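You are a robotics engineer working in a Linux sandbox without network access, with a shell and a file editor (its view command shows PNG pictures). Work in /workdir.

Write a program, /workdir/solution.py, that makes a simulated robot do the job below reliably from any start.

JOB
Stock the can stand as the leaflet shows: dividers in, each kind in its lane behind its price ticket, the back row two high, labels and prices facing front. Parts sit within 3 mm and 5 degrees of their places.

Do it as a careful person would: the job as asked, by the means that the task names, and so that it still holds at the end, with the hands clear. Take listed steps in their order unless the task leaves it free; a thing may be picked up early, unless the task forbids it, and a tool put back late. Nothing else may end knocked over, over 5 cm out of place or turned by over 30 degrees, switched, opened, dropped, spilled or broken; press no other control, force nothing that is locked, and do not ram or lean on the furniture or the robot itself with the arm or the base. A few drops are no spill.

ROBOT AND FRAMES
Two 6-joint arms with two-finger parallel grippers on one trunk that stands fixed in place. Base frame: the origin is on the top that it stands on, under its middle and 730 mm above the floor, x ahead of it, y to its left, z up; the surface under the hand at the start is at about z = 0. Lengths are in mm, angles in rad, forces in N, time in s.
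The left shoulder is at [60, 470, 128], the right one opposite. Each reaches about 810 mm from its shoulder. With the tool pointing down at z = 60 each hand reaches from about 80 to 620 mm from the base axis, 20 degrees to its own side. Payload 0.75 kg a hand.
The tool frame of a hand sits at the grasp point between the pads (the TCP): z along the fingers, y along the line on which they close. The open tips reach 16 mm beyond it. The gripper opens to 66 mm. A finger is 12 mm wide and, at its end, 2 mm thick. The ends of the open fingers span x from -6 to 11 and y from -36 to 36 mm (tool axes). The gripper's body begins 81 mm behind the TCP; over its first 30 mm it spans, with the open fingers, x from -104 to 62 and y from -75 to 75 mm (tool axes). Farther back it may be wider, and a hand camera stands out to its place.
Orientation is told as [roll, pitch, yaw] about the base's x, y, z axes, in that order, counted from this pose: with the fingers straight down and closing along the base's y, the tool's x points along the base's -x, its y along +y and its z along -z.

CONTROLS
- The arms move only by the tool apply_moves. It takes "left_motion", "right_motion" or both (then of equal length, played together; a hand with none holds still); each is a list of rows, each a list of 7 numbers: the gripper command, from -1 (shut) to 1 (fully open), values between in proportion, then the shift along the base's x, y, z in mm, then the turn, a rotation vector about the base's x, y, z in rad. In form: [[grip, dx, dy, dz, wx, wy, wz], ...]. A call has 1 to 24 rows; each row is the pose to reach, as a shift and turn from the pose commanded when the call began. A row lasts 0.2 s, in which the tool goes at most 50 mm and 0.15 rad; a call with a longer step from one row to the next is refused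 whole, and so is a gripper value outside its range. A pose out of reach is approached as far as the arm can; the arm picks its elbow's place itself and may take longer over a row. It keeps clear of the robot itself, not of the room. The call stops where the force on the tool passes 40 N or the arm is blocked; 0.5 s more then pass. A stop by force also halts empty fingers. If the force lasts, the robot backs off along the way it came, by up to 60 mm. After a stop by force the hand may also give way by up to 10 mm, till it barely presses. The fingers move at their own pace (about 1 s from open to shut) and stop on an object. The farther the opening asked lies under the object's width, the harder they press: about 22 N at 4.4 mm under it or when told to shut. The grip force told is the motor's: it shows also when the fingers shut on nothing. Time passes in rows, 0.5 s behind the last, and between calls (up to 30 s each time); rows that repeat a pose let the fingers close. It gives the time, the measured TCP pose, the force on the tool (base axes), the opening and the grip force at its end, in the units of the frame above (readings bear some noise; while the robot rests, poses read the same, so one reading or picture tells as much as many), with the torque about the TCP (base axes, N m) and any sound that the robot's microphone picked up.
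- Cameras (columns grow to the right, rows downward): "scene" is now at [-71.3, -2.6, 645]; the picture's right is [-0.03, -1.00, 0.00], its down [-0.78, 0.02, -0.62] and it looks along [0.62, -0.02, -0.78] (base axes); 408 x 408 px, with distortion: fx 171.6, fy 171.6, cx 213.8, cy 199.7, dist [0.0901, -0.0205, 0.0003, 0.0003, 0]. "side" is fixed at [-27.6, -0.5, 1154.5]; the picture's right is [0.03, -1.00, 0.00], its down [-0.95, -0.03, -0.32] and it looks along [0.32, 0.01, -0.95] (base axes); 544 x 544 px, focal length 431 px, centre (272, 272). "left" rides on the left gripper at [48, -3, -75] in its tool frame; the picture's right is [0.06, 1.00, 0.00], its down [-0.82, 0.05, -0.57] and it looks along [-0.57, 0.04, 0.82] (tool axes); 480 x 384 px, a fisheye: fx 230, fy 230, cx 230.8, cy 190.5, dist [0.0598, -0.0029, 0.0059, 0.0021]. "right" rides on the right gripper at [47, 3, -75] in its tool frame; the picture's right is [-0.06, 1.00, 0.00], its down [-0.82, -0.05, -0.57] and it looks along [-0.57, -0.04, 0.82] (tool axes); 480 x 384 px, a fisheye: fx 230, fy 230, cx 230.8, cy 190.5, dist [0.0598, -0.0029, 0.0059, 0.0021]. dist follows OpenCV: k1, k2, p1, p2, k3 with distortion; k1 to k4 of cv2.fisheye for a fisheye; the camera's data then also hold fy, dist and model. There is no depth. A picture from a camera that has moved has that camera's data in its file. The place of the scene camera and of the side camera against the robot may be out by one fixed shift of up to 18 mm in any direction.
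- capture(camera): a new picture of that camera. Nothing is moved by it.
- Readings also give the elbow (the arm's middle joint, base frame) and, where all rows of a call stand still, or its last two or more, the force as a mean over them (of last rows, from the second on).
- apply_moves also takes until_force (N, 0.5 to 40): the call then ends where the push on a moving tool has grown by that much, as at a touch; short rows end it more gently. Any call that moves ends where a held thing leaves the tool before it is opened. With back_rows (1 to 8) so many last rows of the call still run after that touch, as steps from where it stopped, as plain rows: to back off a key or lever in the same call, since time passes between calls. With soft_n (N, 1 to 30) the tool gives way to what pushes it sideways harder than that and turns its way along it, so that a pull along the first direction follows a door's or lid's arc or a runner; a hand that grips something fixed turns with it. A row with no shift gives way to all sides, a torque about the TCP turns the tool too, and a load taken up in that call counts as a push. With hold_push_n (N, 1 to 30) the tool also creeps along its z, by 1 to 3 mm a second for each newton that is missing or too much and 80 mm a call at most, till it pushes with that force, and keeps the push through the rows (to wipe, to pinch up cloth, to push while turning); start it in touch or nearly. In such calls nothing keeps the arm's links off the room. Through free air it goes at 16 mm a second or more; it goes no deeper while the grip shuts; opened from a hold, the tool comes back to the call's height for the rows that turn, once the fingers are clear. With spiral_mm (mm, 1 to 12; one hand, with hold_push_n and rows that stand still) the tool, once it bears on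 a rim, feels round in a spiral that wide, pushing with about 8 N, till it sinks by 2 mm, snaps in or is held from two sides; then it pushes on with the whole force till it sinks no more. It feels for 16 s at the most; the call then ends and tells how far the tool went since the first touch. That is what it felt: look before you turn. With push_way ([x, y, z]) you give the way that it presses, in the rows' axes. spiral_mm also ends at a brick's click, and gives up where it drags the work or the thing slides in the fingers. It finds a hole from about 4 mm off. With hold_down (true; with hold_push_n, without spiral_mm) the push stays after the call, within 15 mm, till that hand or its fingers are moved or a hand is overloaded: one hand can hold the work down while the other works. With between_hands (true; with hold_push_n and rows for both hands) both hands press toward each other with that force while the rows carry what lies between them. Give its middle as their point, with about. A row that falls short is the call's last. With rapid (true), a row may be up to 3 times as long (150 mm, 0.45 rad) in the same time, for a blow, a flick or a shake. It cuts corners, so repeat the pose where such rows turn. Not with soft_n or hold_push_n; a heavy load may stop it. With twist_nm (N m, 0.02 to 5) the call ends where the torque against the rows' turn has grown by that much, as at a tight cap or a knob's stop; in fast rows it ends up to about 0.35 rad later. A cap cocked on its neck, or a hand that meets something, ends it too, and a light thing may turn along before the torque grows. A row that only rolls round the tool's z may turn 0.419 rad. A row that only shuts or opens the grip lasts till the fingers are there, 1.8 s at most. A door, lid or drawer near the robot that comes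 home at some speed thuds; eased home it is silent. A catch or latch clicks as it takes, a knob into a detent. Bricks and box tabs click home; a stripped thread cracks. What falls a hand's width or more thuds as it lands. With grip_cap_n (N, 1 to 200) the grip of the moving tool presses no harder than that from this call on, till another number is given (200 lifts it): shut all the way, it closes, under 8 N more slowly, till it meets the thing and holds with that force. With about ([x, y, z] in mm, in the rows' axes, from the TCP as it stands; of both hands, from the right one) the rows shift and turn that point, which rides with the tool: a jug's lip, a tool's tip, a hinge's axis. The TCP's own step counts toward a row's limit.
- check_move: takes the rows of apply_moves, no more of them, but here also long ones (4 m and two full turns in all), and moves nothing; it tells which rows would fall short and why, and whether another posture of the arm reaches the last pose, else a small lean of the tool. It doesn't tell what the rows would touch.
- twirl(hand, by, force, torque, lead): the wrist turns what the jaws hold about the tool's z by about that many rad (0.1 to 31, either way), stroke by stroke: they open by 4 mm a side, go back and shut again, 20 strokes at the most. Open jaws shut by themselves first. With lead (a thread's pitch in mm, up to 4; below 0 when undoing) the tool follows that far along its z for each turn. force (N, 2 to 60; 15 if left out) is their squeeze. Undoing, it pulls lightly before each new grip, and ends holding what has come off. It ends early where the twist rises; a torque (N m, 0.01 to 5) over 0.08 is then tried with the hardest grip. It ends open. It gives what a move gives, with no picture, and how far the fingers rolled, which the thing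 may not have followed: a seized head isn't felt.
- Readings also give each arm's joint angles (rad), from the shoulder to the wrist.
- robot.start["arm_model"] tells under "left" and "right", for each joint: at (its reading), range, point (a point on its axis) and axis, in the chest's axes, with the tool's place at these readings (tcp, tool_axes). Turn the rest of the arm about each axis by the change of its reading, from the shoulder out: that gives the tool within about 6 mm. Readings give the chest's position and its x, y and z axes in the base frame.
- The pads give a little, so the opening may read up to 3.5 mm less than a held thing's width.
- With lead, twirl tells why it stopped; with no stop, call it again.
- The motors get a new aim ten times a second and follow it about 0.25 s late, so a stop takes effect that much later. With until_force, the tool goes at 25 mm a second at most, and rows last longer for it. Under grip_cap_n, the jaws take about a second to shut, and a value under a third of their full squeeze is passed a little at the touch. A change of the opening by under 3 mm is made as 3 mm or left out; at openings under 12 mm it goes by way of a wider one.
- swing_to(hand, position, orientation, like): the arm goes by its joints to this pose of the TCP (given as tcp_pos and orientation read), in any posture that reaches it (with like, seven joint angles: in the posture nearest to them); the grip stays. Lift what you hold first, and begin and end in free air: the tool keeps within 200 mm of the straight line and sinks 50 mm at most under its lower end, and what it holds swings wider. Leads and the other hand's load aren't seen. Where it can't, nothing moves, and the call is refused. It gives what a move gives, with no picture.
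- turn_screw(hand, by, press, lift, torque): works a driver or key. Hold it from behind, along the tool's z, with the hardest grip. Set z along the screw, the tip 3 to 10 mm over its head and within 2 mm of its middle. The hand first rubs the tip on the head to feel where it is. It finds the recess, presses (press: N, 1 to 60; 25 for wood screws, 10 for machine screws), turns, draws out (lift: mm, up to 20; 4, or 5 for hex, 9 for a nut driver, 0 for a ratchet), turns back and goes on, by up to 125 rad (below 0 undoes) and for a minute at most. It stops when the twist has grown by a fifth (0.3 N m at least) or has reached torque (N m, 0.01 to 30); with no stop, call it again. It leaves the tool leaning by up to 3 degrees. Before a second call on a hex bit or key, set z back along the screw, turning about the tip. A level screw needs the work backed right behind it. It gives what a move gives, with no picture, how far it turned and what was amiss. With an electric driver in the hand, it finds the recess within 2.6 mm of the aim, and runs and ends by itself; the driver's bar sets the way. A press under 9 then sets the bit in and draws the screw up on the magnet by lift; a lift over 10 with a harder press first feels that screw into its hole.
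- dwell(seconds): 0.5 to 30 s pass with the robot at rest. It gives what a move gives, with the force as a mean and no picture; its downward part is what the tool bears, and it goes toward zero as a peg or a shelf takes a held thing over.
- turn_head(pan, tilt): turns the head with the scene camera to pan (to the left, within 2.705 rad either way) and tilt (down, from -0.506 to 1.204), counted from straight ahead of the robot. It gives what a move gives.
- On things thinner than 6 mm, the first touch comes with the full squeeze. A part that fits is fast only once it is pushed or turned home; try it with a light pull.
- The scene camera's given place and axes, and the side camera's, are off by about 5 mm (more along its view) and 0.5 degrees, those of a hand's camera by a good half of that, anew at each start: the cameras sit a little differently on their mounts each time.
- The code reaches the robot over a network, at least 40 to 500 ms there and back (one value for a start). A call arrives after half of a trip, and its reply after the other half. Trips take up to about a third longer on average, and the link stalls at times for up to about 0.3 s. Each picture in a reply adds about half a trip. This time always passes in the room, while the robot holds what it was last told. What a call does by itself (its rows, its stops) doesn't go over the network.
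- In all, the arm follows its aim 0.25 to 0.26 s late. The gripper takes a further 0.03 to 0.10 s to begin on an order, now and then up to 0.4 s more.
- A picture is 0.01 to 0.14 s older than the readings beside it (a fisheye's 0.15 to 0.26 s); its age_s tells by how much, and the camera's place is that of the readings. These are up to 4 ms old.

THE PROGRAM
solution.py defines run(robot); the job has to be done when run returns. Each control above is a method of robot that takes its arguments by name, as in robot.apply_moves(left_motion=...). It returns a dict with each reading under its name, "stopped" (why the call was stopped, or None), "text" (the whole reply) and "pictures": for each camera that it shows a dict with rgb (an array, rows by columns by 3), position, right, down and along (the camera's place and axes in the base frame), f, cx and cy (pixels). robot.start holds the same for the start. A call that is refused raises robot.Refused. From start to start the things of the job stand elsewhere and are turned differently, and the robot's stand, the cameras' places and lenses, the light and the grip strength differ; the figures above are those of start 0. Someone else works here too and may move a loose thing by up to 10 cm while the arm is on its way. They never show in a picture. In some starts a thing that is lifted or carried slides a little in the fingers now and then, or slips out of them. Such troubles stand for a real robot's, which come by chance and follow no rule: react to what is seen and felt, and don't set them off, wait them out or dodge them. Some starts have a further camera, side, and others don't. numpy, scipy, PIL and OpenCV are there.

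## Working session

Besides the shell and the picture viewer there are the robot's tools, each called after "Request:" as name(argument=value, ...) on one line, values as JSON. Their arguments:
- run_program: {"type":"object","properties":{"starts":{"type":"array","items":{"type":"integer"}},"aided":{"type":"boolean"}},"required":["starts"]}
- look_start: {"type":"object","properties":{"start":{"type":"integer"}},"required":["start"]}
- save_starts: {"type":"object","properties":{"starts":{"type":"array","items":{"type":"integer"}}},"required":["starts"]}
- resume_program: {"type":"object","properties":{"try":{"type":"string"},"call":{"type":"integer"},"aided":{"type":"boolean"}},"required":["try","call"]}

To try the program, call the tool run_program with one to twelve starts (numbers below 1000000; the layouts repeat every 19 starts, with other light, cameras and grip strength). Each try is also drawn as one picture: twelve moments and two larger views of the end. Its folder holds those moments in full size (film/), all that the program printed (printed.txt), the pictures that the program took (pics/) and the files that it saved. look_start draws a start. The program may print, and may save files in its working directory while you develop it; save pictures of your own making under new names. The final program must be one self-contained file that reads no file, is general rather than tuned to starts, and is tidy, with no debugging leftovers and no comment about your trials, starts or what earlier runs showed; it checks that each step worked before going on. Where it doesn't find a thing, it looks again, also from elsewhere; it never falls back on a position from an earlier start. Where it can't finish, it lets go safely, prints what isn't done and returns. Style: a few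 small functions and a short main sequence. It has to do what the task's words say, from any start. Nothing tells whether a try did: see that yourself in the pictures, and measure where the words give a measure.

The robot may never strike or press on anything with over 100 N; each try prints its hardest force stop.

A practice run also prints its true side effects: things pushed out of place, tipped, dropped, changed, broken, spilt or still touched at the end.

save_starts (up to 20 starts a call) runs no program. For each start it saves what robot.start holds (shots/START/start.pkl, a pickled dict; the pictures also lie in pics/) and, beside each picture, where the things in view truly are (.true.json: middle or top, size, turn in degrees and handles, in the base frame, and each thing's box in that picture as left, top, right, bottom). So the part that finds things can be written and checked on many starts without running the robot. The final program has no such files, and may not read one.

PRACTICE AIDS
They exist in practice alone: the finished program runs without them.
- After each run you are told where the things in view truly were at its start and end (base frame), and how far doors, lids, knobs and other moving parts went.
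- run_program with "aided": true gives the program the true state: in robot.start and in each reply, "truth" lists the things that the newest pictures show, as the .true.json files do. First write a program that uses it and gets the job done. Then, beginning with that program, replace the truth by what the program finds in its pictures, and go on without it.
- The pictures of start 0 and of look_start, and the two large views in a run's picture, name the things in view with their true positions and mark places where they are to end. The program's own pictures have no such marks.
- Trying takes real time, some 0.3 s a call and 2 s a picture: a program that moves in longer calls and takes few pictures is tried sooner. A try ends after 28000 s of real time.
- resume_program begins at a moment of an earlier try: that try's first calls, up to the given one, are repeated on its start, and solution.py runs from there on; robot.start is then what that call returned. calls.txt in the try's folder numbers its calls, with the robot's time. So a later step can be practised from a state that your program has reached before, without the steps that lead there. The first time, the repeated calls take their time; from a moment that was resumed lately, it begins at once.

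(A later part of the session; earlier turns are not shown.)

```bash
cd /workdir && wc -l src/*.py dev/*.py
```

```text
  106 src/10_geometry.py
  194 src/20_shapes.py
  153 src/30_vision.py
  112 src/35_finding.py
   23 src/36_inks.py
   38 src/37_labels.py
  174 src/40_arm.py
  105 src/50_scene.py
  111 src/60_planning.py
  198 src/70_skills.py
   51 src/80_job.py
   42 dev/base.py
   18 dev/e1.py
   25 dev/e2.py
   14 dev/e3.py
   18 dev/e4.py
   13 dev/e5.py
   12 dev/m1.py
   13 dev/m2.py
   85 dev/tail.py
 1505 total
```

```bash
cd /workdir && cat src/10_geometry.py src/20_shapes.py src/30_vision.py
```

```text
"""Stocks the can stand: dividers, price tickets, back row, front row, top row.

All places are given in the stand's frame: the origin is on the table under the middle of the
stand's front, x points to its back, y to the robot's left, z up. A part's frame has its origin
in the middle of its foot and lies parallel to the stand's when the part is in its place.
"""
import collections
import functools
import itertools

import cv2
import numpy as np
from scipy.linalg import block_diag
from scipy.spatial import ConvexHull
from scipy.spatial.transform import Rotation

DEG = np.pi / 180


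# ---------------------------------------------------------------- poses

def pose(shift=(0, 0, 0), turn=(0, 0, 0)):
    """A 4 x 4 pose from a shift and a rotation vector."""
    T = np.eye(4)
    T[:3, :3] = cv2.Rodrigues(np.array(turn, float))[0]
    T[:3, 3] = shift
    return T


def flat(x, y, z=0.0, yaw=0.0):
    return pose((x, y, z), (0, 0, yaw))


def frame(origin, axes):
    """The pose with this origin and these (rounded) axes."""
    u, _, v = np.linalg.svd(np.array(axes, float).T)
    T = pose(origin)
    T[:3, :3] = u @ v
    return T


def inv(T):
    back = np.eye(4)
    back[:3, :3] = T[:3, :3].T
    back[:3, 3] = -T[:3, :3].T @ T[:3, 3]
    return back


def carry(T, points):
    return np.asarray(points, float) @ T[:3, :3].T + T[:3, 3]


def six(T):
    """A pose as shift and rotation vector."""
    return np.concatenate([T[:3, 3], Rotation.from_matrix(T[:3, :3]).as_rotvec()])


def gap(A, B):
    """The shift and turn that lead from pose A to pose B, in the outer frame's axes."""
    return np.concatenate([B[:3, 3] - A[:3, 3], six(B @ inv(A))[3:]])


def moved(T, step):
    """Pose T shifted, and turned about its own origin, in the outer frame's axes."""
    step = np.concatenate([step, np.zeros(6 - len(step))])
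    return pose(T[:3, 3] + step[:3], step[3:]) @ pose(-T[:3, 3]) @ T


def yaw_of(T):
    return np.arctan2(T[1, 0] - T[0, 1], T[0, 0] + T[1, 1])


def wrap(angle):
    return (angle + np.pi) % (2 * np.pi) - np.pi


def doubt(shift, turn, about=np.eye(4)):
    """Covariance of a pose from deviations (mm, degrees) along the axes of the frame 'about'."""
    R = about[:3, :3]
    lever = np.block([[R, np.cross(about[:3, 3], R.T).T], [np.zeros((3, 3)), R]])
    sigma = np.concatenate([np.broadcast_to(shift, 3), np.broadcast_to(turn, 3) * DEG])
    return lever @ np.diag(sigma ** 2) @ lever.T


DOWN = np.diag([-1.0, 1.0, -1.0, 1.0])


def hand_pose(point, heading, tilt):
    """Fingertips at a point, pointing down and tilted toward the heading; they close across it."""
    return flat(*point, heading) @ pose(turn=(0, -tilt, 0)) @ DOWN



def heading_of(tips):
    return np.arctan2(tips[1, 1], tips[0, 1]) - np.pi / 2


def raised(T, height):
    return moved(T, (0, 0, height))


def between(A, B, pace):
    """Poses on the straight way from A to B, about 'pace' mm apart."""
    step = gap(A, B)
    count = int(max(np.linalg.norm(step[:3]) / pace, np.linalg.norm(step[3:]) / 0.12)) + 1
    return [moved(A, step * (i + 1) / count) for i in range(count)]

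# ---------------------------------------------------------------- shapes of the things

PITCH, LIP_BACK, RAIL_FRONT, RAIL_BACK, WALL_FRONT, WALL_BACK = 68.2, 20.3, 82.4, 100.3, 162.6, 174.9
LIP_TOP, FRONT_FLOOR, RAIL_TOP, BACK_FLOOR, WALL_TOP = 27.1, 17.4, 60.6, 52.9, 100.1
INNER, OUTER, TICKET_SLOT = 132.7, 142.0, 10.2
CAN_RADIUS, CAN_HEIGHT, TICKET_HEIGHT = 26.5, 88.0, 40.0
DIVIDER_SIDE = [(-70, 0), (70, 0), (70, 90), (24.5, 90), (-70, 40)]


class Shape:
    """Convex solids, and sample points on the edges that a camera sees of them."""

    def __init__(self, name=""):
        self.name, self.solids = name, []
        self.samples, self.shell, self.core = np.zeros((0, 3, 3)), np.zeros((0, 3)), np.zeros((0, 3))

    def solid(self, corners, step=9.0):
        hull = ConvexHull(np.array(corners, float))
        self.solids.append(np.unique(hull.equations.round(6), axis=0))
        for i, j in {tuple(sorted(pair)) for face in hull.simplices for pair in itertools.combinations(face, 2)}:
            a, b = hull.points[[i, j]]
            self.shell = np.concatenate([self.shell, np.linspace(a, b, int(np.linalg.norm(b - a) / step) + 2)])
        self.shell = self.shell[np.unique((self.shell / 3).round(), axis=0, return_index=True)[1]]
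        self.middle = (self.shell.min(0) + self.shell.max(0)) / 2
        self.radius = np.linalg.norm(self.shell - self.middle, axis=1).max()

    def prism(self, side, y0, y1):
        self.solid([(x, y, z) for x, z in side for y in (y0, y1)])

    def box(self, x0, x1, y0, y1, top):
        self.prism([(x0, 0), (x1, 0), (x1, top), (x0, top)], y0, y1)

    def line(self, *corners, dark=(0, 0, 0), step=4.0, weight=1):
        """Adds edges; 'dark' points to their darker side where that is known."""
        for a, b in itertools.pairwise(np.array(corners, float)):
            length = np.linalg.norm(b - a)
            shares = np.linspace(0, 1, max(1, int(length / step)) + 2)[1:-1]
            rows = [(a + share * (b - a), (b - a) / length * step * weight, dark) for share in shares]
            self.samples = np.concatenate([self.samples, rows])

    def edges(self, eye):
        """The samples (point, step along the edge, darker side) that the shape itself leaves in view."""
        return self.samples[~self.hides(eye, self.samples[:, 0], -0.3)]

    def skin(self, eye):
        """Points at which the shape shows its colour."""
        return self.core

    def distance(self, points):
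        """About how far the points lie outside the shape; negative within it."""
        return np.min([(planes[:, :3] @ points.T + planes[:, 3:]).max(0) for planes in self.solids], 0)

    def hides(self, eye, points, grow):
        """Which points lie behind or within the shape, grown by some mm, as seen from the eye."""
        hit, rays, to_middle = np.zeros(len(points), bool), points - eye, self.middle - eye
        share = np.clip(rays @ to_middle / (rays ** 2).sum(1), 0, 1)
        near = ((share[:, None] * rays - to_middle) ** 2).sum(1) < (self.radius + 3) ** 2
        for planes in self.solids if near.any() else []:
            rate = planes[:, :3] @ rays[near].T
            rate[np.abs(rate) < 1e-9] = 1e-9
            reach = (grow - planes[:, 3] - planes[:, :3] @ eye)[:, None] / rate
            enter = np.where(rate < 0, reach, 0).max(0, initial=0)
            hit[near] |= enter < np.where(rate > 0, reach, 1).min(0, initial=1)
        return hit


class CanShape(Shape):
    """A can: its outline depends on where it is seen from."""

    def __init__(self):
        super().__init__("can")
        self.solid(np.concatenate([self.ring(np.arange(16) * np.pi / 8, z)[:, 0] for z in (0, CAN_HEIGHT)]), 30.0)
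        self.heart, self.girth = (0, 0, 55), 27.0

    @staticmethod
    def ring(angles, z, radius=CAN_RADIUS):
        c, s, z = np.broadcast_arrays(np.cos(angles), np.sin(angles), z)
        return np.array([radius * c, radius * s, z, -2 * s, 2 * c] + [0 * z] * 4).T.reshape(-1, 3, 3)

    def skin(self, eye):
        half = np.arccos(min(1.0, 1.5 * CAN_RADIUS / np.hypot(eye[0], eye[1])))
        turns = np.arctan2(eye[1], eye[0]) + np.arange(-half, half, 0.15)
        return np.concatenate([self.ring(turns, z)[:, 0] for z in (40, 59, 63, 79)])

    def edges(self, eye):
        facing = np.arctan2(eye[1], eye[0])
        half = np.arccos(min(1.0, CAN_RADIUS / np.hypot(eye[0], eye[1])))
        turns = np.linspace(-np.pi, np.pi, 80, endpoint=False)
        front = np.abs(turns) < half
        parts = [self.ring(facing + turns[front], 0.5)]
        parts.append(self.ring(facing + turns[~front if eye[2] > CAN_HEIGHT else front], CAN_HEIGHT - 0.5))
        for side in (-half, half) if half > 0.3 else ():
            parts.append(self.ring(facing + side, np.arange(5, CAN_HEIGHT - 4, 3.0), CAN_RADIUS - 0.5))
            parts[-1][:, 1] = (0, 0, 3)
        return np.concatenate(parts)


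def stand_shape():
    shape = Shape()
    shape.box(0, LIP_BACK, -INNER, INNER, LIP_TOP)
    shape.box(WALL_FRONT, WALL_BACK, -INNER, INNER, WALL_TOP)
    for x, z in (0, 0), (0, LIP_TOP), (LIP_BACK, LIP_TOP), (WALL_FRONT, WALL_TOP), (WALL_BACK, WALL_TOP):
        shape.line((x, -INNER, z), (x, INNER, z))
    front = [(LIP_BACK, FRONT_FLOOR), (RAIL_FRONT, FRONT_FLOOR), (RAIL_FRONT, RAIL_TOP), (RAIL_BACK, RAIL_TOP)]
    back = [(RAIL_BACK, BACK_FLOOR), (WALL_FRONT, BACK_FLOOR)]
    for lane in range(4):
        middle = (1.5 - lane) * PITCH
        right, left = middle - PITCH / 2 + 3.35, middle + PITCH / 2 - 3.35
        for (x0, top), (x1, _) in front[:2], front[2:], back:
            shape.box(x0, x1, right, left, top)
        for x, z in front[1:] + back[1:]:
            shape.line((x, right, z), (x, left, z))
        for y, slot in (right, -int(lane < 3)), (left, int(lane > 0)):
            for steps in front, back:
                shape.line(*[(x, y, z) for x, z in steps], dark=(0, slot, 0))
        for side in -1, 1:
            x, y = TICKET_SLOT + 1.8 * side, middle + 25.9 * side
            shape.line((x, middle - 25.9, LIP_TOP), (x, middle + 25.9, LIP_TOP), dark=(-side, 0, 0))
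            shape.line((TICKET_SLOT - 2, y, LIP_TOP), (TICKET_SLOT + 2, y, LIP_TOP), dark=(0, -side, 0))
    wall = [(0.3, 0), (WALL_BACK, 0), (WALL_BACK, WALL_TOP), (129.5, WALL_TOP), (0.3, 45.6)]
    inside = [(WALL_FRONT, BACK_FLOOR), (WALL_FRONT, WALL_TOP)] + wall[3:] + [(0.3, LIP_TOP)]
    for side in -1, 1:
        shape.prism(wall, side * INNER, side * OUTER)
        shape.line(*[(x, side * OUTER, z) for x, z in wall + wall[:1]])
        shape.line(*[(x, side * INNER, z) for x, z in inside])
    return shape


def divider_shape():
    shape = Shape("divider")
    shape.prism(DIVIDER_SIDE, -3, 3)
    shape.core = np.array([(x, 0, z) for x in range(-60, 61, 12) for z in range(30, min(86, 71 + x // 2), 10)], float)
    shape.heart, shape.girth = (0, 0, 60), 4.0
    for y in -3, 3:
        shape.line(*[(x, y, z) for x, z in [(45, 0)] + DIVIDER_SIDE[1:] + [(-70, 0), (-45, 0)]], step=2.5)
    for x, z in DIVIDER_SIDE[0], DIVIDER_SIDE[2]:
        shape.line((x, -2, z), (x, 2, z), step=1.0, weight=4)
    return shape


def ticket_shape():
    shape = Shape("ticket")
    shape.box(-1.5, 1.5, -25, 25, TICKET_HEIGHT)
    shape.core = np.array([(0, y, z) for y in range(-22, 23, 4) for z in range(18, 39, 5)], float)
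    shape.heart, shape.girth = (0, 0, 30), 6.0
    for x in -1.5, 1.5:
        shape.line((x, -25, 13), (x, -25, TICKET_HEIGHT), (x, 25, TICKET_HEIGHT), (x, 25, 13), step=2.0)
    for y in -25, 25:
        shape.line((-1, y, TICKET_HEIGHT), (1, y, TICKET_HEIGHT), step=0.6, weight=5)
    return shape


@functools.cache
def finger_shape(opening):
    """Both fingers in the fingertips' frame: z along them, y as they close, x toward the camera."""
    shape = Shape()
    wedge = [(x, y, 0) for x in (-4.8, 4.8) for y in (0, 2.3)]
    wedge += [(x, y, z) for x, z, outer in ((15.5, -53, 25), (9, -69, 30), (-30, -69, 30)) for y in (6.7, outer)]
    root = [(15, -53), (23, -59), (25, -67), (21, -77), (17, -100), (-31, -100), (-31, -69)]
    for side in -1, 1:
        put = np.diag([1.0, side, 1.0, 1.0]) @ pose((0, opening / 2, 0))
        shape.solid(carry(put, wedge))
        shape.solid(carry(put, [(x, y, z) for x, z in root for y in (6.5, 33)]))
        shape.line(*carry(put, [(-30, 6.9, -68.7), (-4.8, -0.1, 0), (4.8, -0.1, 0)]), step=1.5)
        shape.line(*carry(put, [(4.8, 2.3, 0), (12.9, 19.25, -39.75)]), step=1.5)
    shape.edges = lambda eye: shape.samples
    return shape


def body_shape():
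    """The gripper's body and its camera, in the fingertips' frame."""
    shape = Shape()
    for xs, ys, zs in ((-107, 59), (-75, 75), (-96, -130)), ((30, 60), (-24, 24), (-83, -130)):
        shape.solid(list(itertools.product(xs, ys, zs)), 25.0)
    return shape


def hand_points(opening):
    return np.concatenate([finger_shape(opening).shell, BODY.shell])


def bounds_shape():
    """Room that the hands keep out of: the leaflets behind the work and the neighbouring job on its left."""
    shape = Shape()
    for foot, y0, y1 in (198, -200, 200), (222, 270, 800):
        shape.solid([(foot + x, y, z) for x, z in ((0, 0), (210, 420), (210, 0)) for y in (y0, y1)], 500.0)
    shape.solid([(x, y, z) for x in (-80, 180) for y, z in ((540, 0), (540, 145), (620, 215), (800, 215), (800, 0))], 500.0)
    return shape


BODY, BOUNDS = body_shape(), bounds_shape()
STAND, DIVIDER, TICKET, CAN = stand_shape(), divider_shape(), ticket_shape(), CanShape()


# ---------------------------------------------------------------- fitting shapes to pictures

class View:
    """A picture, its lens, its camera's pose, and the things known to stand in the way."""

    def __init__(self, picture):
        self.rgb = picture["rgb"]
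        self.told = frame(picture["position"], [picture["right"], picture["down"], picture["along"]])
        self.pose = self.told
        self.fisheye = picture.get("model") == "fisheye"
        self.dist = np.concatenate([picture.get("dist", []), np.zeros(4)])
        self.focal = np.array([picture["f"], picture.get("fy", picture["f"])])
        self.centre = np.array([picture["cx"], picture["cy"]]) - 0.5
        smooth = cv2.GaussianBlur(self.rgb.astype(np.float32), (0, 0), 0.7)
        self.hsv = cv2.split(cv2.cvtColor(smooth / 255, cv2.COLOR_RGB2HSV))
        log = np.log(smooth + 40)
        red, green, blue = log.transpose(2, 0, 1)
        self.tones = np.dstack([log.mean(2), 0.7 * (red - green), 0.7 * (blue - (red + green) / 2)])
        self.in_hand, self.around, self.edge_maps = [], [], {}

    def pixels(self, T, points):
        """Where points of the frame T show."""
        local = (inv(self.pose) @ T).astype(np.float32)
        x, y, z = local[:3, :3] @ np.float32(points).reshape(-1, 3).T + local[:3, 3:]
        off, k = np.sqrt(x * x + y * y) + 1e-6, self.dist.tolist()
        t = np.arctan2(off, z) if self.fisheye else np.minimum(off / np.maximum(z, 1e-3), 1.9)
        tt = t * t
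        bent = t / off * (1 + tt * (k[0] + tt * (k[1] + self.fisheye * tt * (k[2] + tt * k[3]))))
        return (np.stack([x * bent, y * bent], -1) * self.focal + self.centre).reshape(*np.shape(points)[:-1], 2)

    def inside(self, uv):
        framed = np.all((uv > 4) & (uv < np.array(self.rgb.shape[1::-1]) - 5), -1)
        return framed & (np.linalg.norm(uv - self.centre, axis=-1) < (250 if self.fisheye else 999))

    def eye(self, T):
        return (inv(T) @ self.pose)[:3, 3]

    def shows(self, T, points, but=None):
        """Which points of the frame T are in the picture and not hidden by anything known."""
        seen = self.inside(self.pixels(T, points))
        blocks = self.around + [(key, shape, self.pose @ P, grow) for key, shape, P, grow in self.in_hand]
        for key, shape, P, grow in blocks:
            if key is not but:
                seen[seen] = ~shape.hides(self.eye(P), carry(inv(P) @ T, points[seen]), grow)
        return seen

    def edge_map(self, blur):
        """Strength of the edges across each of eight directions, less its local level."""
        if blur not in self.edge_maps:
            gx, gy = (cv2.Sobel(self.tones, cv2.CV_32F, i, 1 - i, scale=1 / 8) for i in (1, 0))
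            maps = []
            for c, s in [(float(np.cos(a)), float(np.sin(a))) for a in np.arange(8) * np.pi / 8]:
                across, along = ((gx * c + gy * s) ** 2).sum(2), ((gy * c - gx * s) ** 2).sum(2)
                strength = np.maximum(across - 2 * along, 0) / (across + 0.03 ** 2)
                maps.append(cv2.GaussianBlur(strength, (0, 0), blur) - cv2.GaussianBlur(strength, (0, 0), 3 * blur + 1))
            self.edge_maps[blur] = np.array(maps)
        return self.edge_maps[blur]


def sample(image, uv):
    uv = uv.astype(np.float32)
    return cv2.remap(image, uv[..., 0], uv[..., 1], cv2.INTER_LINEAR, borderMode=cv2.BORDER_REPLICATE)


def outline(view, shape, T, but):
    """The shape's visible edge samples: points, pixels, unit normals, darker side, weight."""
    samples = shape.edges(view.eye(T))
    points, along, dark = samples[view.shows(T, samples[:, 0], but)].transpose(1, 0, 2)
    uv = view.pixels(T, points)
    tangent = (view.pixels(T, points + 0.1 * along) - uv) * 10
    length = np.linalg.norm(tangent, axis=1) + 1e-9
    normal = tangent[:, ::-1] * (-1, 1) / length[:, None]
    darker = np.sign(((view.pixels(T, points + dark) - uv) * normal).sum(1).round(3))
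    return points, uv, normal, darker, np.minimum(length / 4, 1)


def edge_peaks(view, uv, normal, darker, reach):
    """Offsets, strengths and darker sides of the picture's edges along each normal."""
    steps = np.arange(-reach - 2, reach + 3.0)
    line = uv[:, None] + steps[:, None] * normal[:, None]
    profile = sum(sample(view.tones, line + k * normal[:, None, ::-1] * (1, -1)) for k in (-1.5, 0, 1.5)) / 3
    slope = (profile[:, 2:] - profile[:, :-2]) / 2
    signed = np.maximum(-darker[:, None] * slope[..., 0], 0)
    rise = np.where(darker[:, None] == 0, np.linalg.norm(slope, axis=2), signed)
    a, b, c = rise[:, :-2], rise[:, 1:-1], rise[:, 2:]
    peak = (b > a) & (b >= c)
    offset = steps[2:-2] + peak * 0.5 * (a - c) / np.minimum(a - 2 * b + c, -1e-9)
    return offset, peak * b ** 2 / (b ** 2 + 0.03 ** 2), -np.tanh(slope[:, 1:-1, 0] / 0.15)


class Fit:
    """A shape's pose in a picture, the share of its outline found there, and how firmly that fixes it."""

    def __init__(self, T, support=0.0, amount=0.0, firmness=np.zeros((6, 6))):
        self.pose, self.support, self.amount, self.firmness = T, support, amount, firmness


def refine(view, shape, start, prior, spread, but, reaches):
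    """Draws the shape's outline onto the nearest edges of the picture, weighed against the prior pose.

    Bright things look a little larger than they are; that glow is fitted as a seventh unknown.
    """
    T, pull = start, block_diag(np.linalg.inv(spread), 1 / 0.4 ** 2)
    for reach in reaches:
        points, uv, normal, darker, weight = outline(view, shape, T, but)
        if len(points) < 8:
            return Fit(start)
        offset, strength, glow = edge_peaks(view, uv, normal, darker, reach)
        flow = np.stack([((view.pixels(T @ pose(e[:3], e[3:]), points) - uv) * normal).sum(1) / e.sum()
                         for e in np.diag([0.2] * 3 + [0.002] * 3)], 1)
        away, step = np.append(six(inv(prior) @ T), -0.15), np.append(np.zeros(6), 0.15)
        for width in np.geomspace(reach / 2, max(reach / 6, 0.6), 6):
            match = strength * np.exp(-0.5 * ((offset - glow * step[6] - (flow @ step[:6])[:, None]) / width) ** 2)
            found = match.sum(1) + 1e-9
            trust = weight * found / (found + 0.15) / (2 * width) ** 2
            rows = np.column_stack([flow, (match * glow).sum(1) / found])
            normals = rows.T @ (rows * trust[:, None])
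            step = np.linalg.solve(normals + pull, rows.T @ (trust * (match * offset).sum(1) / found) - pull @ away)
        T = T @ pose(step[:3], step[3:6])
    firmness = normals[:6, :6] - np.outer(normals[6, :6], normals[6, :6]) / (normals + pull)[6, 6]
    return Fit(T, np.minimum(found, 1) @ weight / weight.sum(), weight.sum(), firmness)


def edge_scores(view, shape, T, steps, but, blur):
    """How well the shape's outline meets edges after each of many small steps (shift, turn) from T."""
    points, _, normal, _, weight = outline(view, shape, T, but)
    if weight.sum() < 4:
        return np.zeros(len(steps))
    some = np.searchsorted(np.cumsum(weight), np.linspace(0.01, 0.99, min(90, len(points))) * weight.sum())
    way = np.round(np.arctan2(normal[some, 1], normal[some, 0]) * 8 / np.pi).astype(int) % 8
    turns = Rotation.from_rotvec(steps[:, 3:]).as_matrix()
    uv = view.pixels(T, points[some] @ turns.transpose(0, 2, 1) + steps[:, None, :3])
    u, v = np.clip(uv.round().astype(int), 0, np.array(view.rgb.shape[1::-1]) - 1).transpose(2, 0, 1)
    return view.edge_map(blur)[way, v, u].mean(1)


def locate(view, shape, prior, spread, but=None, draws=0):
    """The best fit of a shape near a prior pose; with draws, that many poses of the spread are tried first."""
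    starts = [prior]
    if draws:
        steps = np.random.default_rng(0).multivariate_normal(np.zeros(6), spread, draws)
        best = np.argsort(-edge_scores(view, shape, prior, steps, but, 2.0 if view.fisheye else 1.0))[:6]
        starts += [prior @ pose(step[:3], step[3:]) for step in steps[best]]
    reaches = (8, 4, 3) if view.fisheye else (3, 2)
    fits = [refine(view, shape, start, prior, spread, but, reaches) for start in starts]
    return max(fits, key=lambda fit: fit.support - 0.002 * oddness(prior, fit.pose, spread))


def oddness(prior, T, spread):
    away = six(inv(prior) @ T)
    return away @ np.linalg.solve(spread, away)
```

```bash
cd /workdir && cat src/35_finding.py src/37_labels.py src/40_arm.py src/50_scene.py
```

```text
# ---------------------------------------------------------------- finding the parts

HUES = {"red": (-14, 14, 0.4), "yellow": (39, 64, 0.55), "green": (78, 140, 0.36), "blue": (198, 240, 0.25)}


def tinted(view, colour):
    """Which pixels of the picture have this colour."""
    hue, saturation, value = view.hsv
    if colour == "white":
        return (saturation < 0.2) & (value > 0.2)
    low, high, least = HUES[colour]
    return ((hue - low) % 360 < high - low) & (saturation > least) & (value > 0.07)


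def tint_counts(view, shape, colour, T, but=None):
    """At how many of its visible points a thing at T shows this colour, and how many are visible."""
    points = shape.skin(view.eye(T))
    u, v = view.pixels(T, points[view.shows(T, points, but)]).round().astype(int).T
    return np.array([tinted(view, colour)[v, u].sum(), len(u)])


def coloured_cells(views, shape, colour, rest):
    """The cells of the table over which the pictures agree in showing this colour."""
    hearts = np.mgrid[-260:380:6, -640:560:6, 0:1].reshape(3, -1).T + (0, 0, carry(rest, shape.heart)[2])
    hearts, yes, no = hearts[BOUNDS.distance(hearts) > 15], 0, 0
    for view in views:
        off = cv2.distanceTransform(np.uint8(~tinted(view, colour)), cv2.DIST_L2, 3)
        distance = np.linalg.norm(hearts - view.pose[:3, 3], axis=1)
        seen = view.shows(np.eye(4), hearts) & (distance < 480)
        near = sample(off, view.pixels(np.eye(4), hearts)[None])[0] * distance / view.focal[0] < shape.girth
        yes, no = yes + (seen & near), no + (seen & ~near)
    return np.unique((hearts[(yes >= 2) & (3 * no <= yes), :2] / 30).round(), axis=0) * 30


def rough_poses(views, shape, colour, rest, yaws):
    """Poses, best first, at which a thing that rests like this meets the edges of the pictures."""
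    turns = [0.0] if len(yaws) == 1 else np.arange(-6, 7, 3) * DEG
    steps = np.array([(x, y, 0, 0, 0, w) for x in range(-15, 16, 3) for y in range(-15, 16, 3) for w in turns])
    found = []
    for cell, yaw in itertools.product(coloured_cells(views, shape, colour, rest), yaws):
        T = flat(*cell, 0, yaw) @ pose(-carry(rest, shape.heart) * (1, 1, 0)) @ rest
        own = (steps.reshape(-1, 3) @ T[:3, :3]).reshape(-1, 6)
        scores = np.mean([edge_scores(view, shape, T, own, None, 2.0) for view in nearest(views, T, 3)], 0)
        found.append((scores.max(), moved(T, steps[scores.argmax()])))
    return [T for score, T in sorted(found, key=lambda one: -one[0]) if score > 0.015]


def nearest(views, T, count):
    """The pictures taken nearest to a place from the robot's side of it."""
    return sorted(views, key=lambda view: np.linalg.norm(view.pose[:2, 3] + (110, 0) - T[:2, 3]))[:count]


def judge(views, shape, colour, T):
    """Fits a thing near T in the pictures: its pose, and how well outline and colour bear it out."""
    upright = pose(turn=six(inv(T))[3:])
    spread = doubt((2.5, 2.5, 1.0), (0.5, 0.5, 0.1 if shape is CAN else 2.5), upright)
    fits = [locate(view, shape, T, spread) for view in views]
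    firmness = sum(fit.firmness for fit in fits) + np.linalg.inv(spread)
    step = np.linalg.solve(firmness, sum(fit.firmness @ six(inv(T) @ fit.pose) for fit in fits))
    T = T @ pose(step[:3], step[3:])
    fits = [locate(view, shape, T, spread / 25) for view in views]
    support = sum(fit.support * fit.amount for fit in fits) / (sum(fit.amount for fit in fits) + 10)
    hits, count = sum(tint_counts(view, shape, colour, T) for view in views)
    return support * min(1.0, hits / (count + 5) / 0.6), T


class Part:
    def __init__(self, shape, colour, T):
        self.shape, self.colour, self.pose, self.placed = shape, colour, T, False

    def __str__(self):
        return f"{self.colour} {self.shape.name}"


def overlaps(views, shape, T):
    """Whether a thing at T would lie within something that the pictures are known to show."""
    points = carry(T, shape.shell * 0.8 + 0.2 * np.array(shape.heart))
    return any(other.distance(carry(inv(P), points)).min() < (0 if other is STAND else 5) for _, other, P, _ in views[0].around)


def find_parts(views, wanted, rests):
    """Up to so many parts of each shape and colour; the surest come first and hide what is behind them."""
    hints = [(shape, colour, T) for (shape, colour), count in wanted.items() if count
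             for rest, yaws in rests(shape) for T in spaced(rough_poses(views, shape, colour, rest, yaws), 8 + 5 * count)]
    parts, wanted = [], dict(wanted)
    for least in 0.5, 0.42, 0.36:
        hints = [hint for hint in hints if wanted[hint[:2]] and not overlaps(views, hint[0], hint[2])]
        judged = [(*judge(nearest(views, T, 4), shape, colour, T), shape, colour) for shape, colour, T in hints]
        for score, T, shape, colour in sorted(judged, key=lambda one: -one[0]):
            if score > least and wanted[shape, colour] and not overlaps(views, shape, T):
                parts.append(Part(shape, colour, T))
                parts[-1].score = score
                wanted[shape, colour] -= 1
                for view in views:
                    view.around = view.around + [(parts[-1], shape, T, 1.0)]
    return parts


def spaced(poses, count):
    """The first poses of a list that lie apart from each other."""
    kept = []
    for T in poses:
        if len(kept) < count and all(np.linalg.norm(T[:3, 3] - U[:3, 3]) > 9 for U in kept):
            kept.append(T)
    return kept


def standing(shape):
    """How a part stands in its tray or rack: its pose over the origin, and the turns to try."""
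    return [(flat(0, 0, 4), [0.0])] if shape is CAN else [(flat(0, 0, 7), np.arange(-45, 46, 15) * DEG)]


# ---------------------------------------------------------------- reading which way a can's label faces

BANDS = (68, 77), (46, 55), (22, 34)
BLANK_BAND = 60, 64
TURNS = np.arange(-180, 180) * DEG


def label_bands(view, T, but):
    """Brightness against the blank label, and its weight, by band and by degree around a can's front."""
    outward = -np.stack([np.cos(TURNS), np.sin(TURNS), 0 * TURNS], 1)
    levels, weights = [], []
    for low, high in BANDS + (BLANK_BAND,):
        points = outward * (CAN_RADIUS - 0.5) + np.linspace(low, high, 7)[:, None, None] * (0, 0, 1)
        sight = view.eye(T) - points[3]
        distance = np.linalg.norm(sight, axis=1)
        facing = np.maximum((sight * outward).sum(1) / distance - 0.2, 0)
        seen = view.shows(T, points[[0, -1]].reshape(-1, 3), but).reshape(2, -1).all(0)
        levels.append(sample(view.tones[..., 0], view.pixels(T, points)).mean(0))
        weights.append(seen * facing * (150 / distance) ** 2)
    return np.array(levels[:-1]) - levels[-1], np.array(weights[:-1]) * (weights[-1] > 0)


def label_turn(views, colour, T, but):
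    """By how much a can is turned beyond its pose T, and how well its label then matches."""
    ink = np.array([np.interp(TURNS, TURNS[::3], list(map(int, row)), period=2 * np.pi) for row in LABELS[colour]])
    turned = np.array([np.roll(ink, shift, 1) for shift in range(-180, 180)])
    both = seen = known = 1e-9
    for view in views:
        level, weight = label_bands(view, T, but)
        share = weight / (weight.sum(1, keepdims=True) + 1e-9)
        level = level - (level * share).sum(1, keepdims=True)
        model = turned - (turned * share).sum(2, keepdims=True)
        both, seen = both + (weight * level * model).sum((1, 2)), seen + (weight * (level ** 2 + 0.0002)).sum()
        known = known + (weight * (model ** 2 + 0.05)).sum((1, 2))
    match = both / np.sqrt(seen * known)
    return TURNS[match.argmax()], match.max()

# ---------------------------------------------------------------- the arms

JOINTS = [0, 1, 3, 4, 5, 6]
FINGERTIPS = pose((3.4, 0, 15))
OPEN, SHUT, WRIST = 66.0, 0.0, 200.0


class Trouble(Exception):
    """A step did not work."""


class Arm:
    """One arm. Its readings are corrected by offsets that the pictures of the stand teach."""

    def __init__(self, robot, name, state, own):
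        self.robot, self.name, self.state, self.own = robot, name, state, own
        model = robot.start["arm_model"][name]
        chest = frame(robot.start["chest position"], robot.start["chest axes"])
        self.q = self.zero = np.array(model["at"])[JOINTS]
        self.limits = np.array(model["range"])[JOINTS].T
        self.points = carry(chest, np.array(model["point"])[JOINTS])
        axes = np.array(model["axis"])[JOINTS] @ chest[:3, :3].T
        self.axes = axes / np.linalg.norm(axes, axis=1, keepdims=True)
        self.tool = chest @ frame(model["tcp"], model["tool_axes"])
        self.side = 1 if name == "left" else -1
        self.lag, self.bias = np.zeros(6), np.eye(4)
        self.grip, self.held, self.hold, self.parked = OPEN, None, None, False
        self.told_mount = inv(self.read(robot.start)) @ View(robot.start["pictures"][name]).told
        self.mount = inv(FINGERTIPS) @ self.told_mount

    def chain(self, q):
        """The TCP's pose in the base frame at these joint angles, and its Jacobian."""
        T, points, axes = np.eye(4), [], []
        for point, axis, turn in zip(self.points, self.axes, q - self.zero):
            points.append(carry(T, point))
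            axes.append(T[:3, :3] @ axis)
            joint = pose(point, axis * turn)
            joint[:3, 3] -= joint[:3, :3] @ point
            T = T @ joint
        T = T @ self.tool
        return T, np.vstack([np.cross(axes, T[:3, 3] - points).T, np.transpose(axes)])

    def solve(self, T, q):
        """The joint angles near q that bring the TCP nearest to a pose in the base frame."""
        scale = np.array([1, 1, 1, 200, 200, 200])
        for _ in range(30):
            now, jacobian = self.chain(q)
            miss, jacobian = gap(now, T) * scale, jacobian * scale[:, None]
            if np.abs(miss).max() < 0.02:
                break
            step = np.linalg.solve(jacobian.T @ jacobian + 25 * np.eye(6), jacobian.T @ miss)
            q = np.clip(q + step * min(1, 0.4 / np.abs(step).max()), *self.limits)
            q[2] = max(q[2], 0.22)
        return q

    def read(self, reply):
        turn = Rotation.from_euler("xyz", reply[self.name + "_orientation"]).as_rotvec()
        T = pose(reply[self.name + "_tcp_pos"], turn) @ DOWN
        self.q = self.solve(T, np.array(reply[self.name + "_joint angles"])[JOINTS])
        self.opening = round(reply[self.name + "_opening"], 1)
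        return T

    def offsets(self, state):
        """The base's pose, the joints' offsets and the fingertips' pose on the TCP."""
        own = state[self.own]
        return flat(state[0], state[1], 0, state[2]), own[:6], FINGERTIPS @ pose(own[6:9], own[9:])

    def modelled(self, state):
        base, joints, tips = self.offsets(state)
        return base @ self.chain(self.q + joints)[0] @ tips

    @property
    def tips(self):
        """The fingertips' true pose."""
        return self.modelled(self.state) @ self.bias

    @property
    def shoulder(self):
        return carry(self.offsets(self.state)[0], self.points[1])

    def joints_along(self, path):
        """The joint readings at which the fingertips are at each pose of a path."""
        base, joints, tips = self.offsets(self.state)
        goals = [self.q]
        for T in path:
            goals.append(self.solve(inv(base) @ T @ inv(tips @ self.bias), goals[-1] + joints) - joints)
        return goals[1:]

    def play(self, q):
        """How far each joint trails its aim because of friction."""
        lever = np.linalg.norm((self.chain(q)[0][:3, 3] - self.points[1])[:2])
        return np.array([2.5, 4 + 0.027 * lever, 3 + 0.004 * lever, 2, 2.2, 2]) / 1000

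    def drive(self, goals, free=True):
        """Takes the joints through their goals, each led by its play; not 'free' where the hand may be held up."""
        q, lag, aims = self.q, self.lag, []
        for goal in goals:
            play = self.play(goal)
            share = np.clip((np.abs(goal - q) - 0.0003) / (0.2 * play), 0, 1)
            q, lag = goal, lag + share * (np.sign(goal - q) * play - lag)
            aims.append(q + lag)
        self.command(aims)
        if free:
            self.lag = lag

    def command(self, aims, rest=1):
        """Plays joint aims as rows, and notes how far the joints stay behind the last."""
        poses = [self.chain(self.q + self.lag)[0]]
        for aim in aims:
            poses += between(poses[-1], self.chain(aim)[0], 48.0)
        poses += [poses[-1]] * rest
        for first in range(0, len(poses) - 1, 24):
            rows = [[self.grip / 33 - 1, *map(float, gap(poses[first], T))] for T in poses[first + 1:first + 25]]
            reply = self.robot.apply_moves(**{self.name + "_motion": rows})
            self.read(reply)
            if reply["stopped"]:
                self.lag = np.zeros(6)
                raise Trouble(f"the {self.name} arm was stopped: {reply['stopped']}")
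        self.lag = aims[-1] - self.q

    def glide(self, *goals, pace=30.0, free=True):
        """Moves the fingertips through poses along straight lines, and slows down toward the last."""
        path = [self.tips]
        for goal in goals:
            path += between(path[-1], goal, pace)
        path.insert(-1, moved(path[-2], 0.7 * gap(path[-2], path[-1])))
        self.drive(self.joints_along(path[1:]), free)

    def dip(self, depth, free=True):
        """Lowers the hand a little with the shoulder alone, so that it does not slide on what it meets."""
        self.drive([self.q + (0, -depth / self.chain(self.q)[1][2, 1], 0, 0, 0, 0)], free)

    def wrist_step(self, shift, turn, point):
        """The step of the wrist, whose play is least, that shifts and turns a frame of the hand in the level."""
        base, joints, _ = self.offsets(self.state)
        tcp, jacobian = self.chain(self.q + joints)
        axes = jacobian[3:, 3:].T @ base[:3, :3].T
        flow = np.cross(axes, (self.tips @ point)[:3, 3] - carry(base @ tcp, (0, 0, -WRIST)))
        return np.append(np.zeros(3), np.linalg.solve(np.vstack([flow[:, :2].T, axes[:, 2]]), [*shift, turn]))

    def nudge(self, shift, turn, point):
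        self.drive([self.q + self.wrist_step(shift, turn, point)])

    def wiggle(self, middle, sway):
        """Sways the part in the hand slowly to both sides of a point, and ends there."""
        to_middle = self.wrist_step(middle - (self.tips @ self.hold)[:2, 3], 0, self.hold)
        step = self.wrist_step(sway, 0, self.hold)
        step *= 1 if step @ to_middle > 0 else -1
        shares = np.interp(range(1, 23), (0, 6, 17, 22), (0, 1, -1, 0))
        self.drive([self.q + min(1, (i + 1) / 6) * to_middle + share * step for i, share in enumerate(shares)], free=False)

    def settle(self, goal, within, point=np.eye(4)):
        """Corrects until the frame 'point' of the hand is about that near (mm) to the goal, seen from above."""
        far = 0
        for _ in range(7):
            miss = gap(self.tips @ point, goal)
            far += np.linalg.norm(miss[:3]) > 7
            if far > 3:
                raise Trouble(f"the {self.name} hand does not get to where it is sent")
            if np.hypot(*miss[:2]) > 4.5 or abs(miss[2]) > 10 or np.hypot(*miss[3:5]) > 1.8 * DEG:
                self.glide(goal @ inv(point), pace=12.0)
            elif abs(miss[2]) > 3.5:
                self.dip(-0.8 * miss[2])
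            elif np.hypot(*miss[:2]) > within or abs(miss[5]) > within * DEG:
                self.nudge(0.85 * miss[:2], miss[5], point)
            else:
                return

    def set_grip(self, opening):
        if opening != self.grip:
            self.grip, lag = opening, self.lag
            self.command([self.q + lag], rest=2 + int(abs(opening - self.opening) / 13))
            self.lag = lag

# ---------------------------------------------------------------- what is known of the scene

class Scene:
    """The robot, its calibration against the stand, and the parts as last seen."""

    def __init__(self, robot):
        self.robot, self.parts = robot, []
        self.state = np.zeros(27)
        one_arm = [0.5 * DEG] * 3 + [3 * DEG, 2 * DEG, 3 * DEG] + [1.2] * 3 + [0.3 * DEG] * 3
        self.spread = np.diag(np.array([14, 14, 1.5 * DEG] + one_arm * 2) ** 2)
        self.left = Arm(robot, "left", self.state, slice(3, 15))
        self.right = Arm(robot, "right", self.state, slice(15, 27))
        self.arms = self.left, self.right

    def capture(self, camera):
        view = View(self.robot.capture(camera=camera)["pictures"][camera])
        view.around = [(STAND, STAND, np.eye(4), 0.5)]
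        view.around += [(part, part.shape, part.pose, 1.0) for part in self.resting()]
        for arm in self.arms:
            if arm.held and arm.name != camera:
                view.around += [(arm, finger_shape(arm.opening), arm.tips, 2.0), (arm, BODY, arm.tips, 0.0)]
                view.around.append((arm.held, arm.held.shape, arm.tips @ arm.hold, 2.0))
        return view

    def other(self, arm):
        return self.right if arm is self.left else self.left

    def resting(self):
        return [part for part in self.parts if part is not self.left.held and part is not self.right.held]

    def clearance(self, points, but=None):
        """How far these points stay from the table and from all that stands on it."""
        least = points[:, 2].min()
        things = [(STAND, np.eye(4)), (BOUNDS, np.eye(4))]
        for shape, T in things + [(part.shape, part.pose) for part in self.resting() if part is not but]:
            near = ((points - carry(T, shape.middle)) ** 2).sum(1) < (shape.radius + 20) ** 2
            if near.any():
                least = min(least, shape.distance(carry(inv(T), points[near])).min())
        return least

    def look(self, arm, draws=0):
        """A picture from a hand; what it shows of the stand corrects the arm's calibration."""
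        view = self.capture(arm.name)
        q = arm.solve(view.told @ inv(arm.told_mount), arm.q)
        arm.q, arm.lag = q, arm.lag + arm.q - q
        view.pose = arm.modelled(self.state) @ arm.mount
        view.in_hand = [(arm, finger_shape(arm.opening), inv(arm.mount), 1.5)]
        if arm.held:
            view.in_hand.append((arm.held, arm.held.shape, inv(arm.mount) @ arm.hold, 2.0))
        self.calibrate(arm, view, draws)
        arm.bias = inv(arm.modelled(self.state)) @ view.pose @ inv(arm.mount)
        return view

    def calibrate(self, arm, view, draws):
        """One step of a Kalman filter: the stand's pose in the picture against the expected one."""
        back, steps = inv(arm.modelled(self.state)), 0.01 * np.sqrt(np.diag(self.spread))
        slope = np.stack([-six(arm.modelled(self.state + step) @ back) / step.sum() for step in np.diag(steps)], 1)
        spread = slope @ self.spread @ slope.T + doubt(0.7, 0.2, view.pose)
        view.fit = fit = locate(view, STAND, np.eye(4), spread, STAND, draws)
        view.sure = fit.amount > 40 and fit.support > 0.42 and oddness(np.eye(4), fit.pose, spread) < 60
        if view.sure:
            gain = self.spread @ slope.T
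            self.state += gain @ np.linalg.solve(spread, six(fit.pose))
            self.spread -= gain @ np.linalg.solve(spread + np.linalg.inv(fit.firmness + 1e-6 * np.eye(6)), gain.T)
            view.pose = inv(fit.pose) @ view.pose


def find_stand(scene):
    """Finds the stand in the head camera's picture, and so the robot's place in the stand's frame."""
    for pan, tilt in (0, 0.95), (0.3, 0.8), (-0.3, 0.8):
        scene.robot.turn_head(pan=pan, tilt=tilt)
        view = scene.capture("scene")
        grid = np.array([(x, y, 0, 0, 0, 0) for x in range(-120, 121, 5) for y in range(-120, 121, 5)], float)
        starts = []
        for y, yaw in itertools.product((-120, 120), np.arange(-24, 25, 4) * DEG):
            scores = edge_scores(view, STAND, flat(320, y, 0, yaw), grid, STAND, 1.0)
            starts.append((scores.max(), flat(320, y, 0, yaw) @ pose(grid[scores.argmax(), :3])))
        starts = [T for _, T in sorted(starts, key=lambda start: -start[0])[:6]]
        fits = [locate(view, STAND, T, doubt(8, (0.6, 0.6, 4)), STAND) for T in starts]
        fit = max(fits, key=lambda fit: fit.support)
        if fit.support > 0.4:
            base = inv(flat(*fit.pose[:2, 3], 0, yaw_of(fit.pose)))
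            scene.state[:3] = *base[:2, 3], yaw_of(base)
            scene.head = inv(fit.pose)
            return
    raise Trouble("the stand was not found")


def calibrate_arm(scene, arm):
    """Learns the camera's mount from the fingers, and the joints' offsets from views of the stand."""
    sure, side = 0, arm.side
    for x, y, z, heading, tilt in (0, 130, 190, 35, 5), (10, 150, 170, 85, 10), (-10, 70, 160, 5, 20), (-40, 150, 230, 50, 0):
        travel(scene, arm, hand_pose((x, side * y, z), -side * heading * DEG, tilt * DEG))
        if not sure:
            view = scene.capture(arm.name)
            view.pose, view.around = arm.mount, []
            fit = locate(view, finger_shape(arm.opening), np.eye(4), doubt(3.5, 0.3, arm.mount), draws=1500)
            if fit.support < 0.6:
                continue
            arm.mount = inv(fit.pose) @ arm.mount
        sure += scene.look(arm, draws=6000).sure
        if sure == 3:
            return
    raise Trouble(f"the {arm.name} hand's camera did not make out the stand")
```

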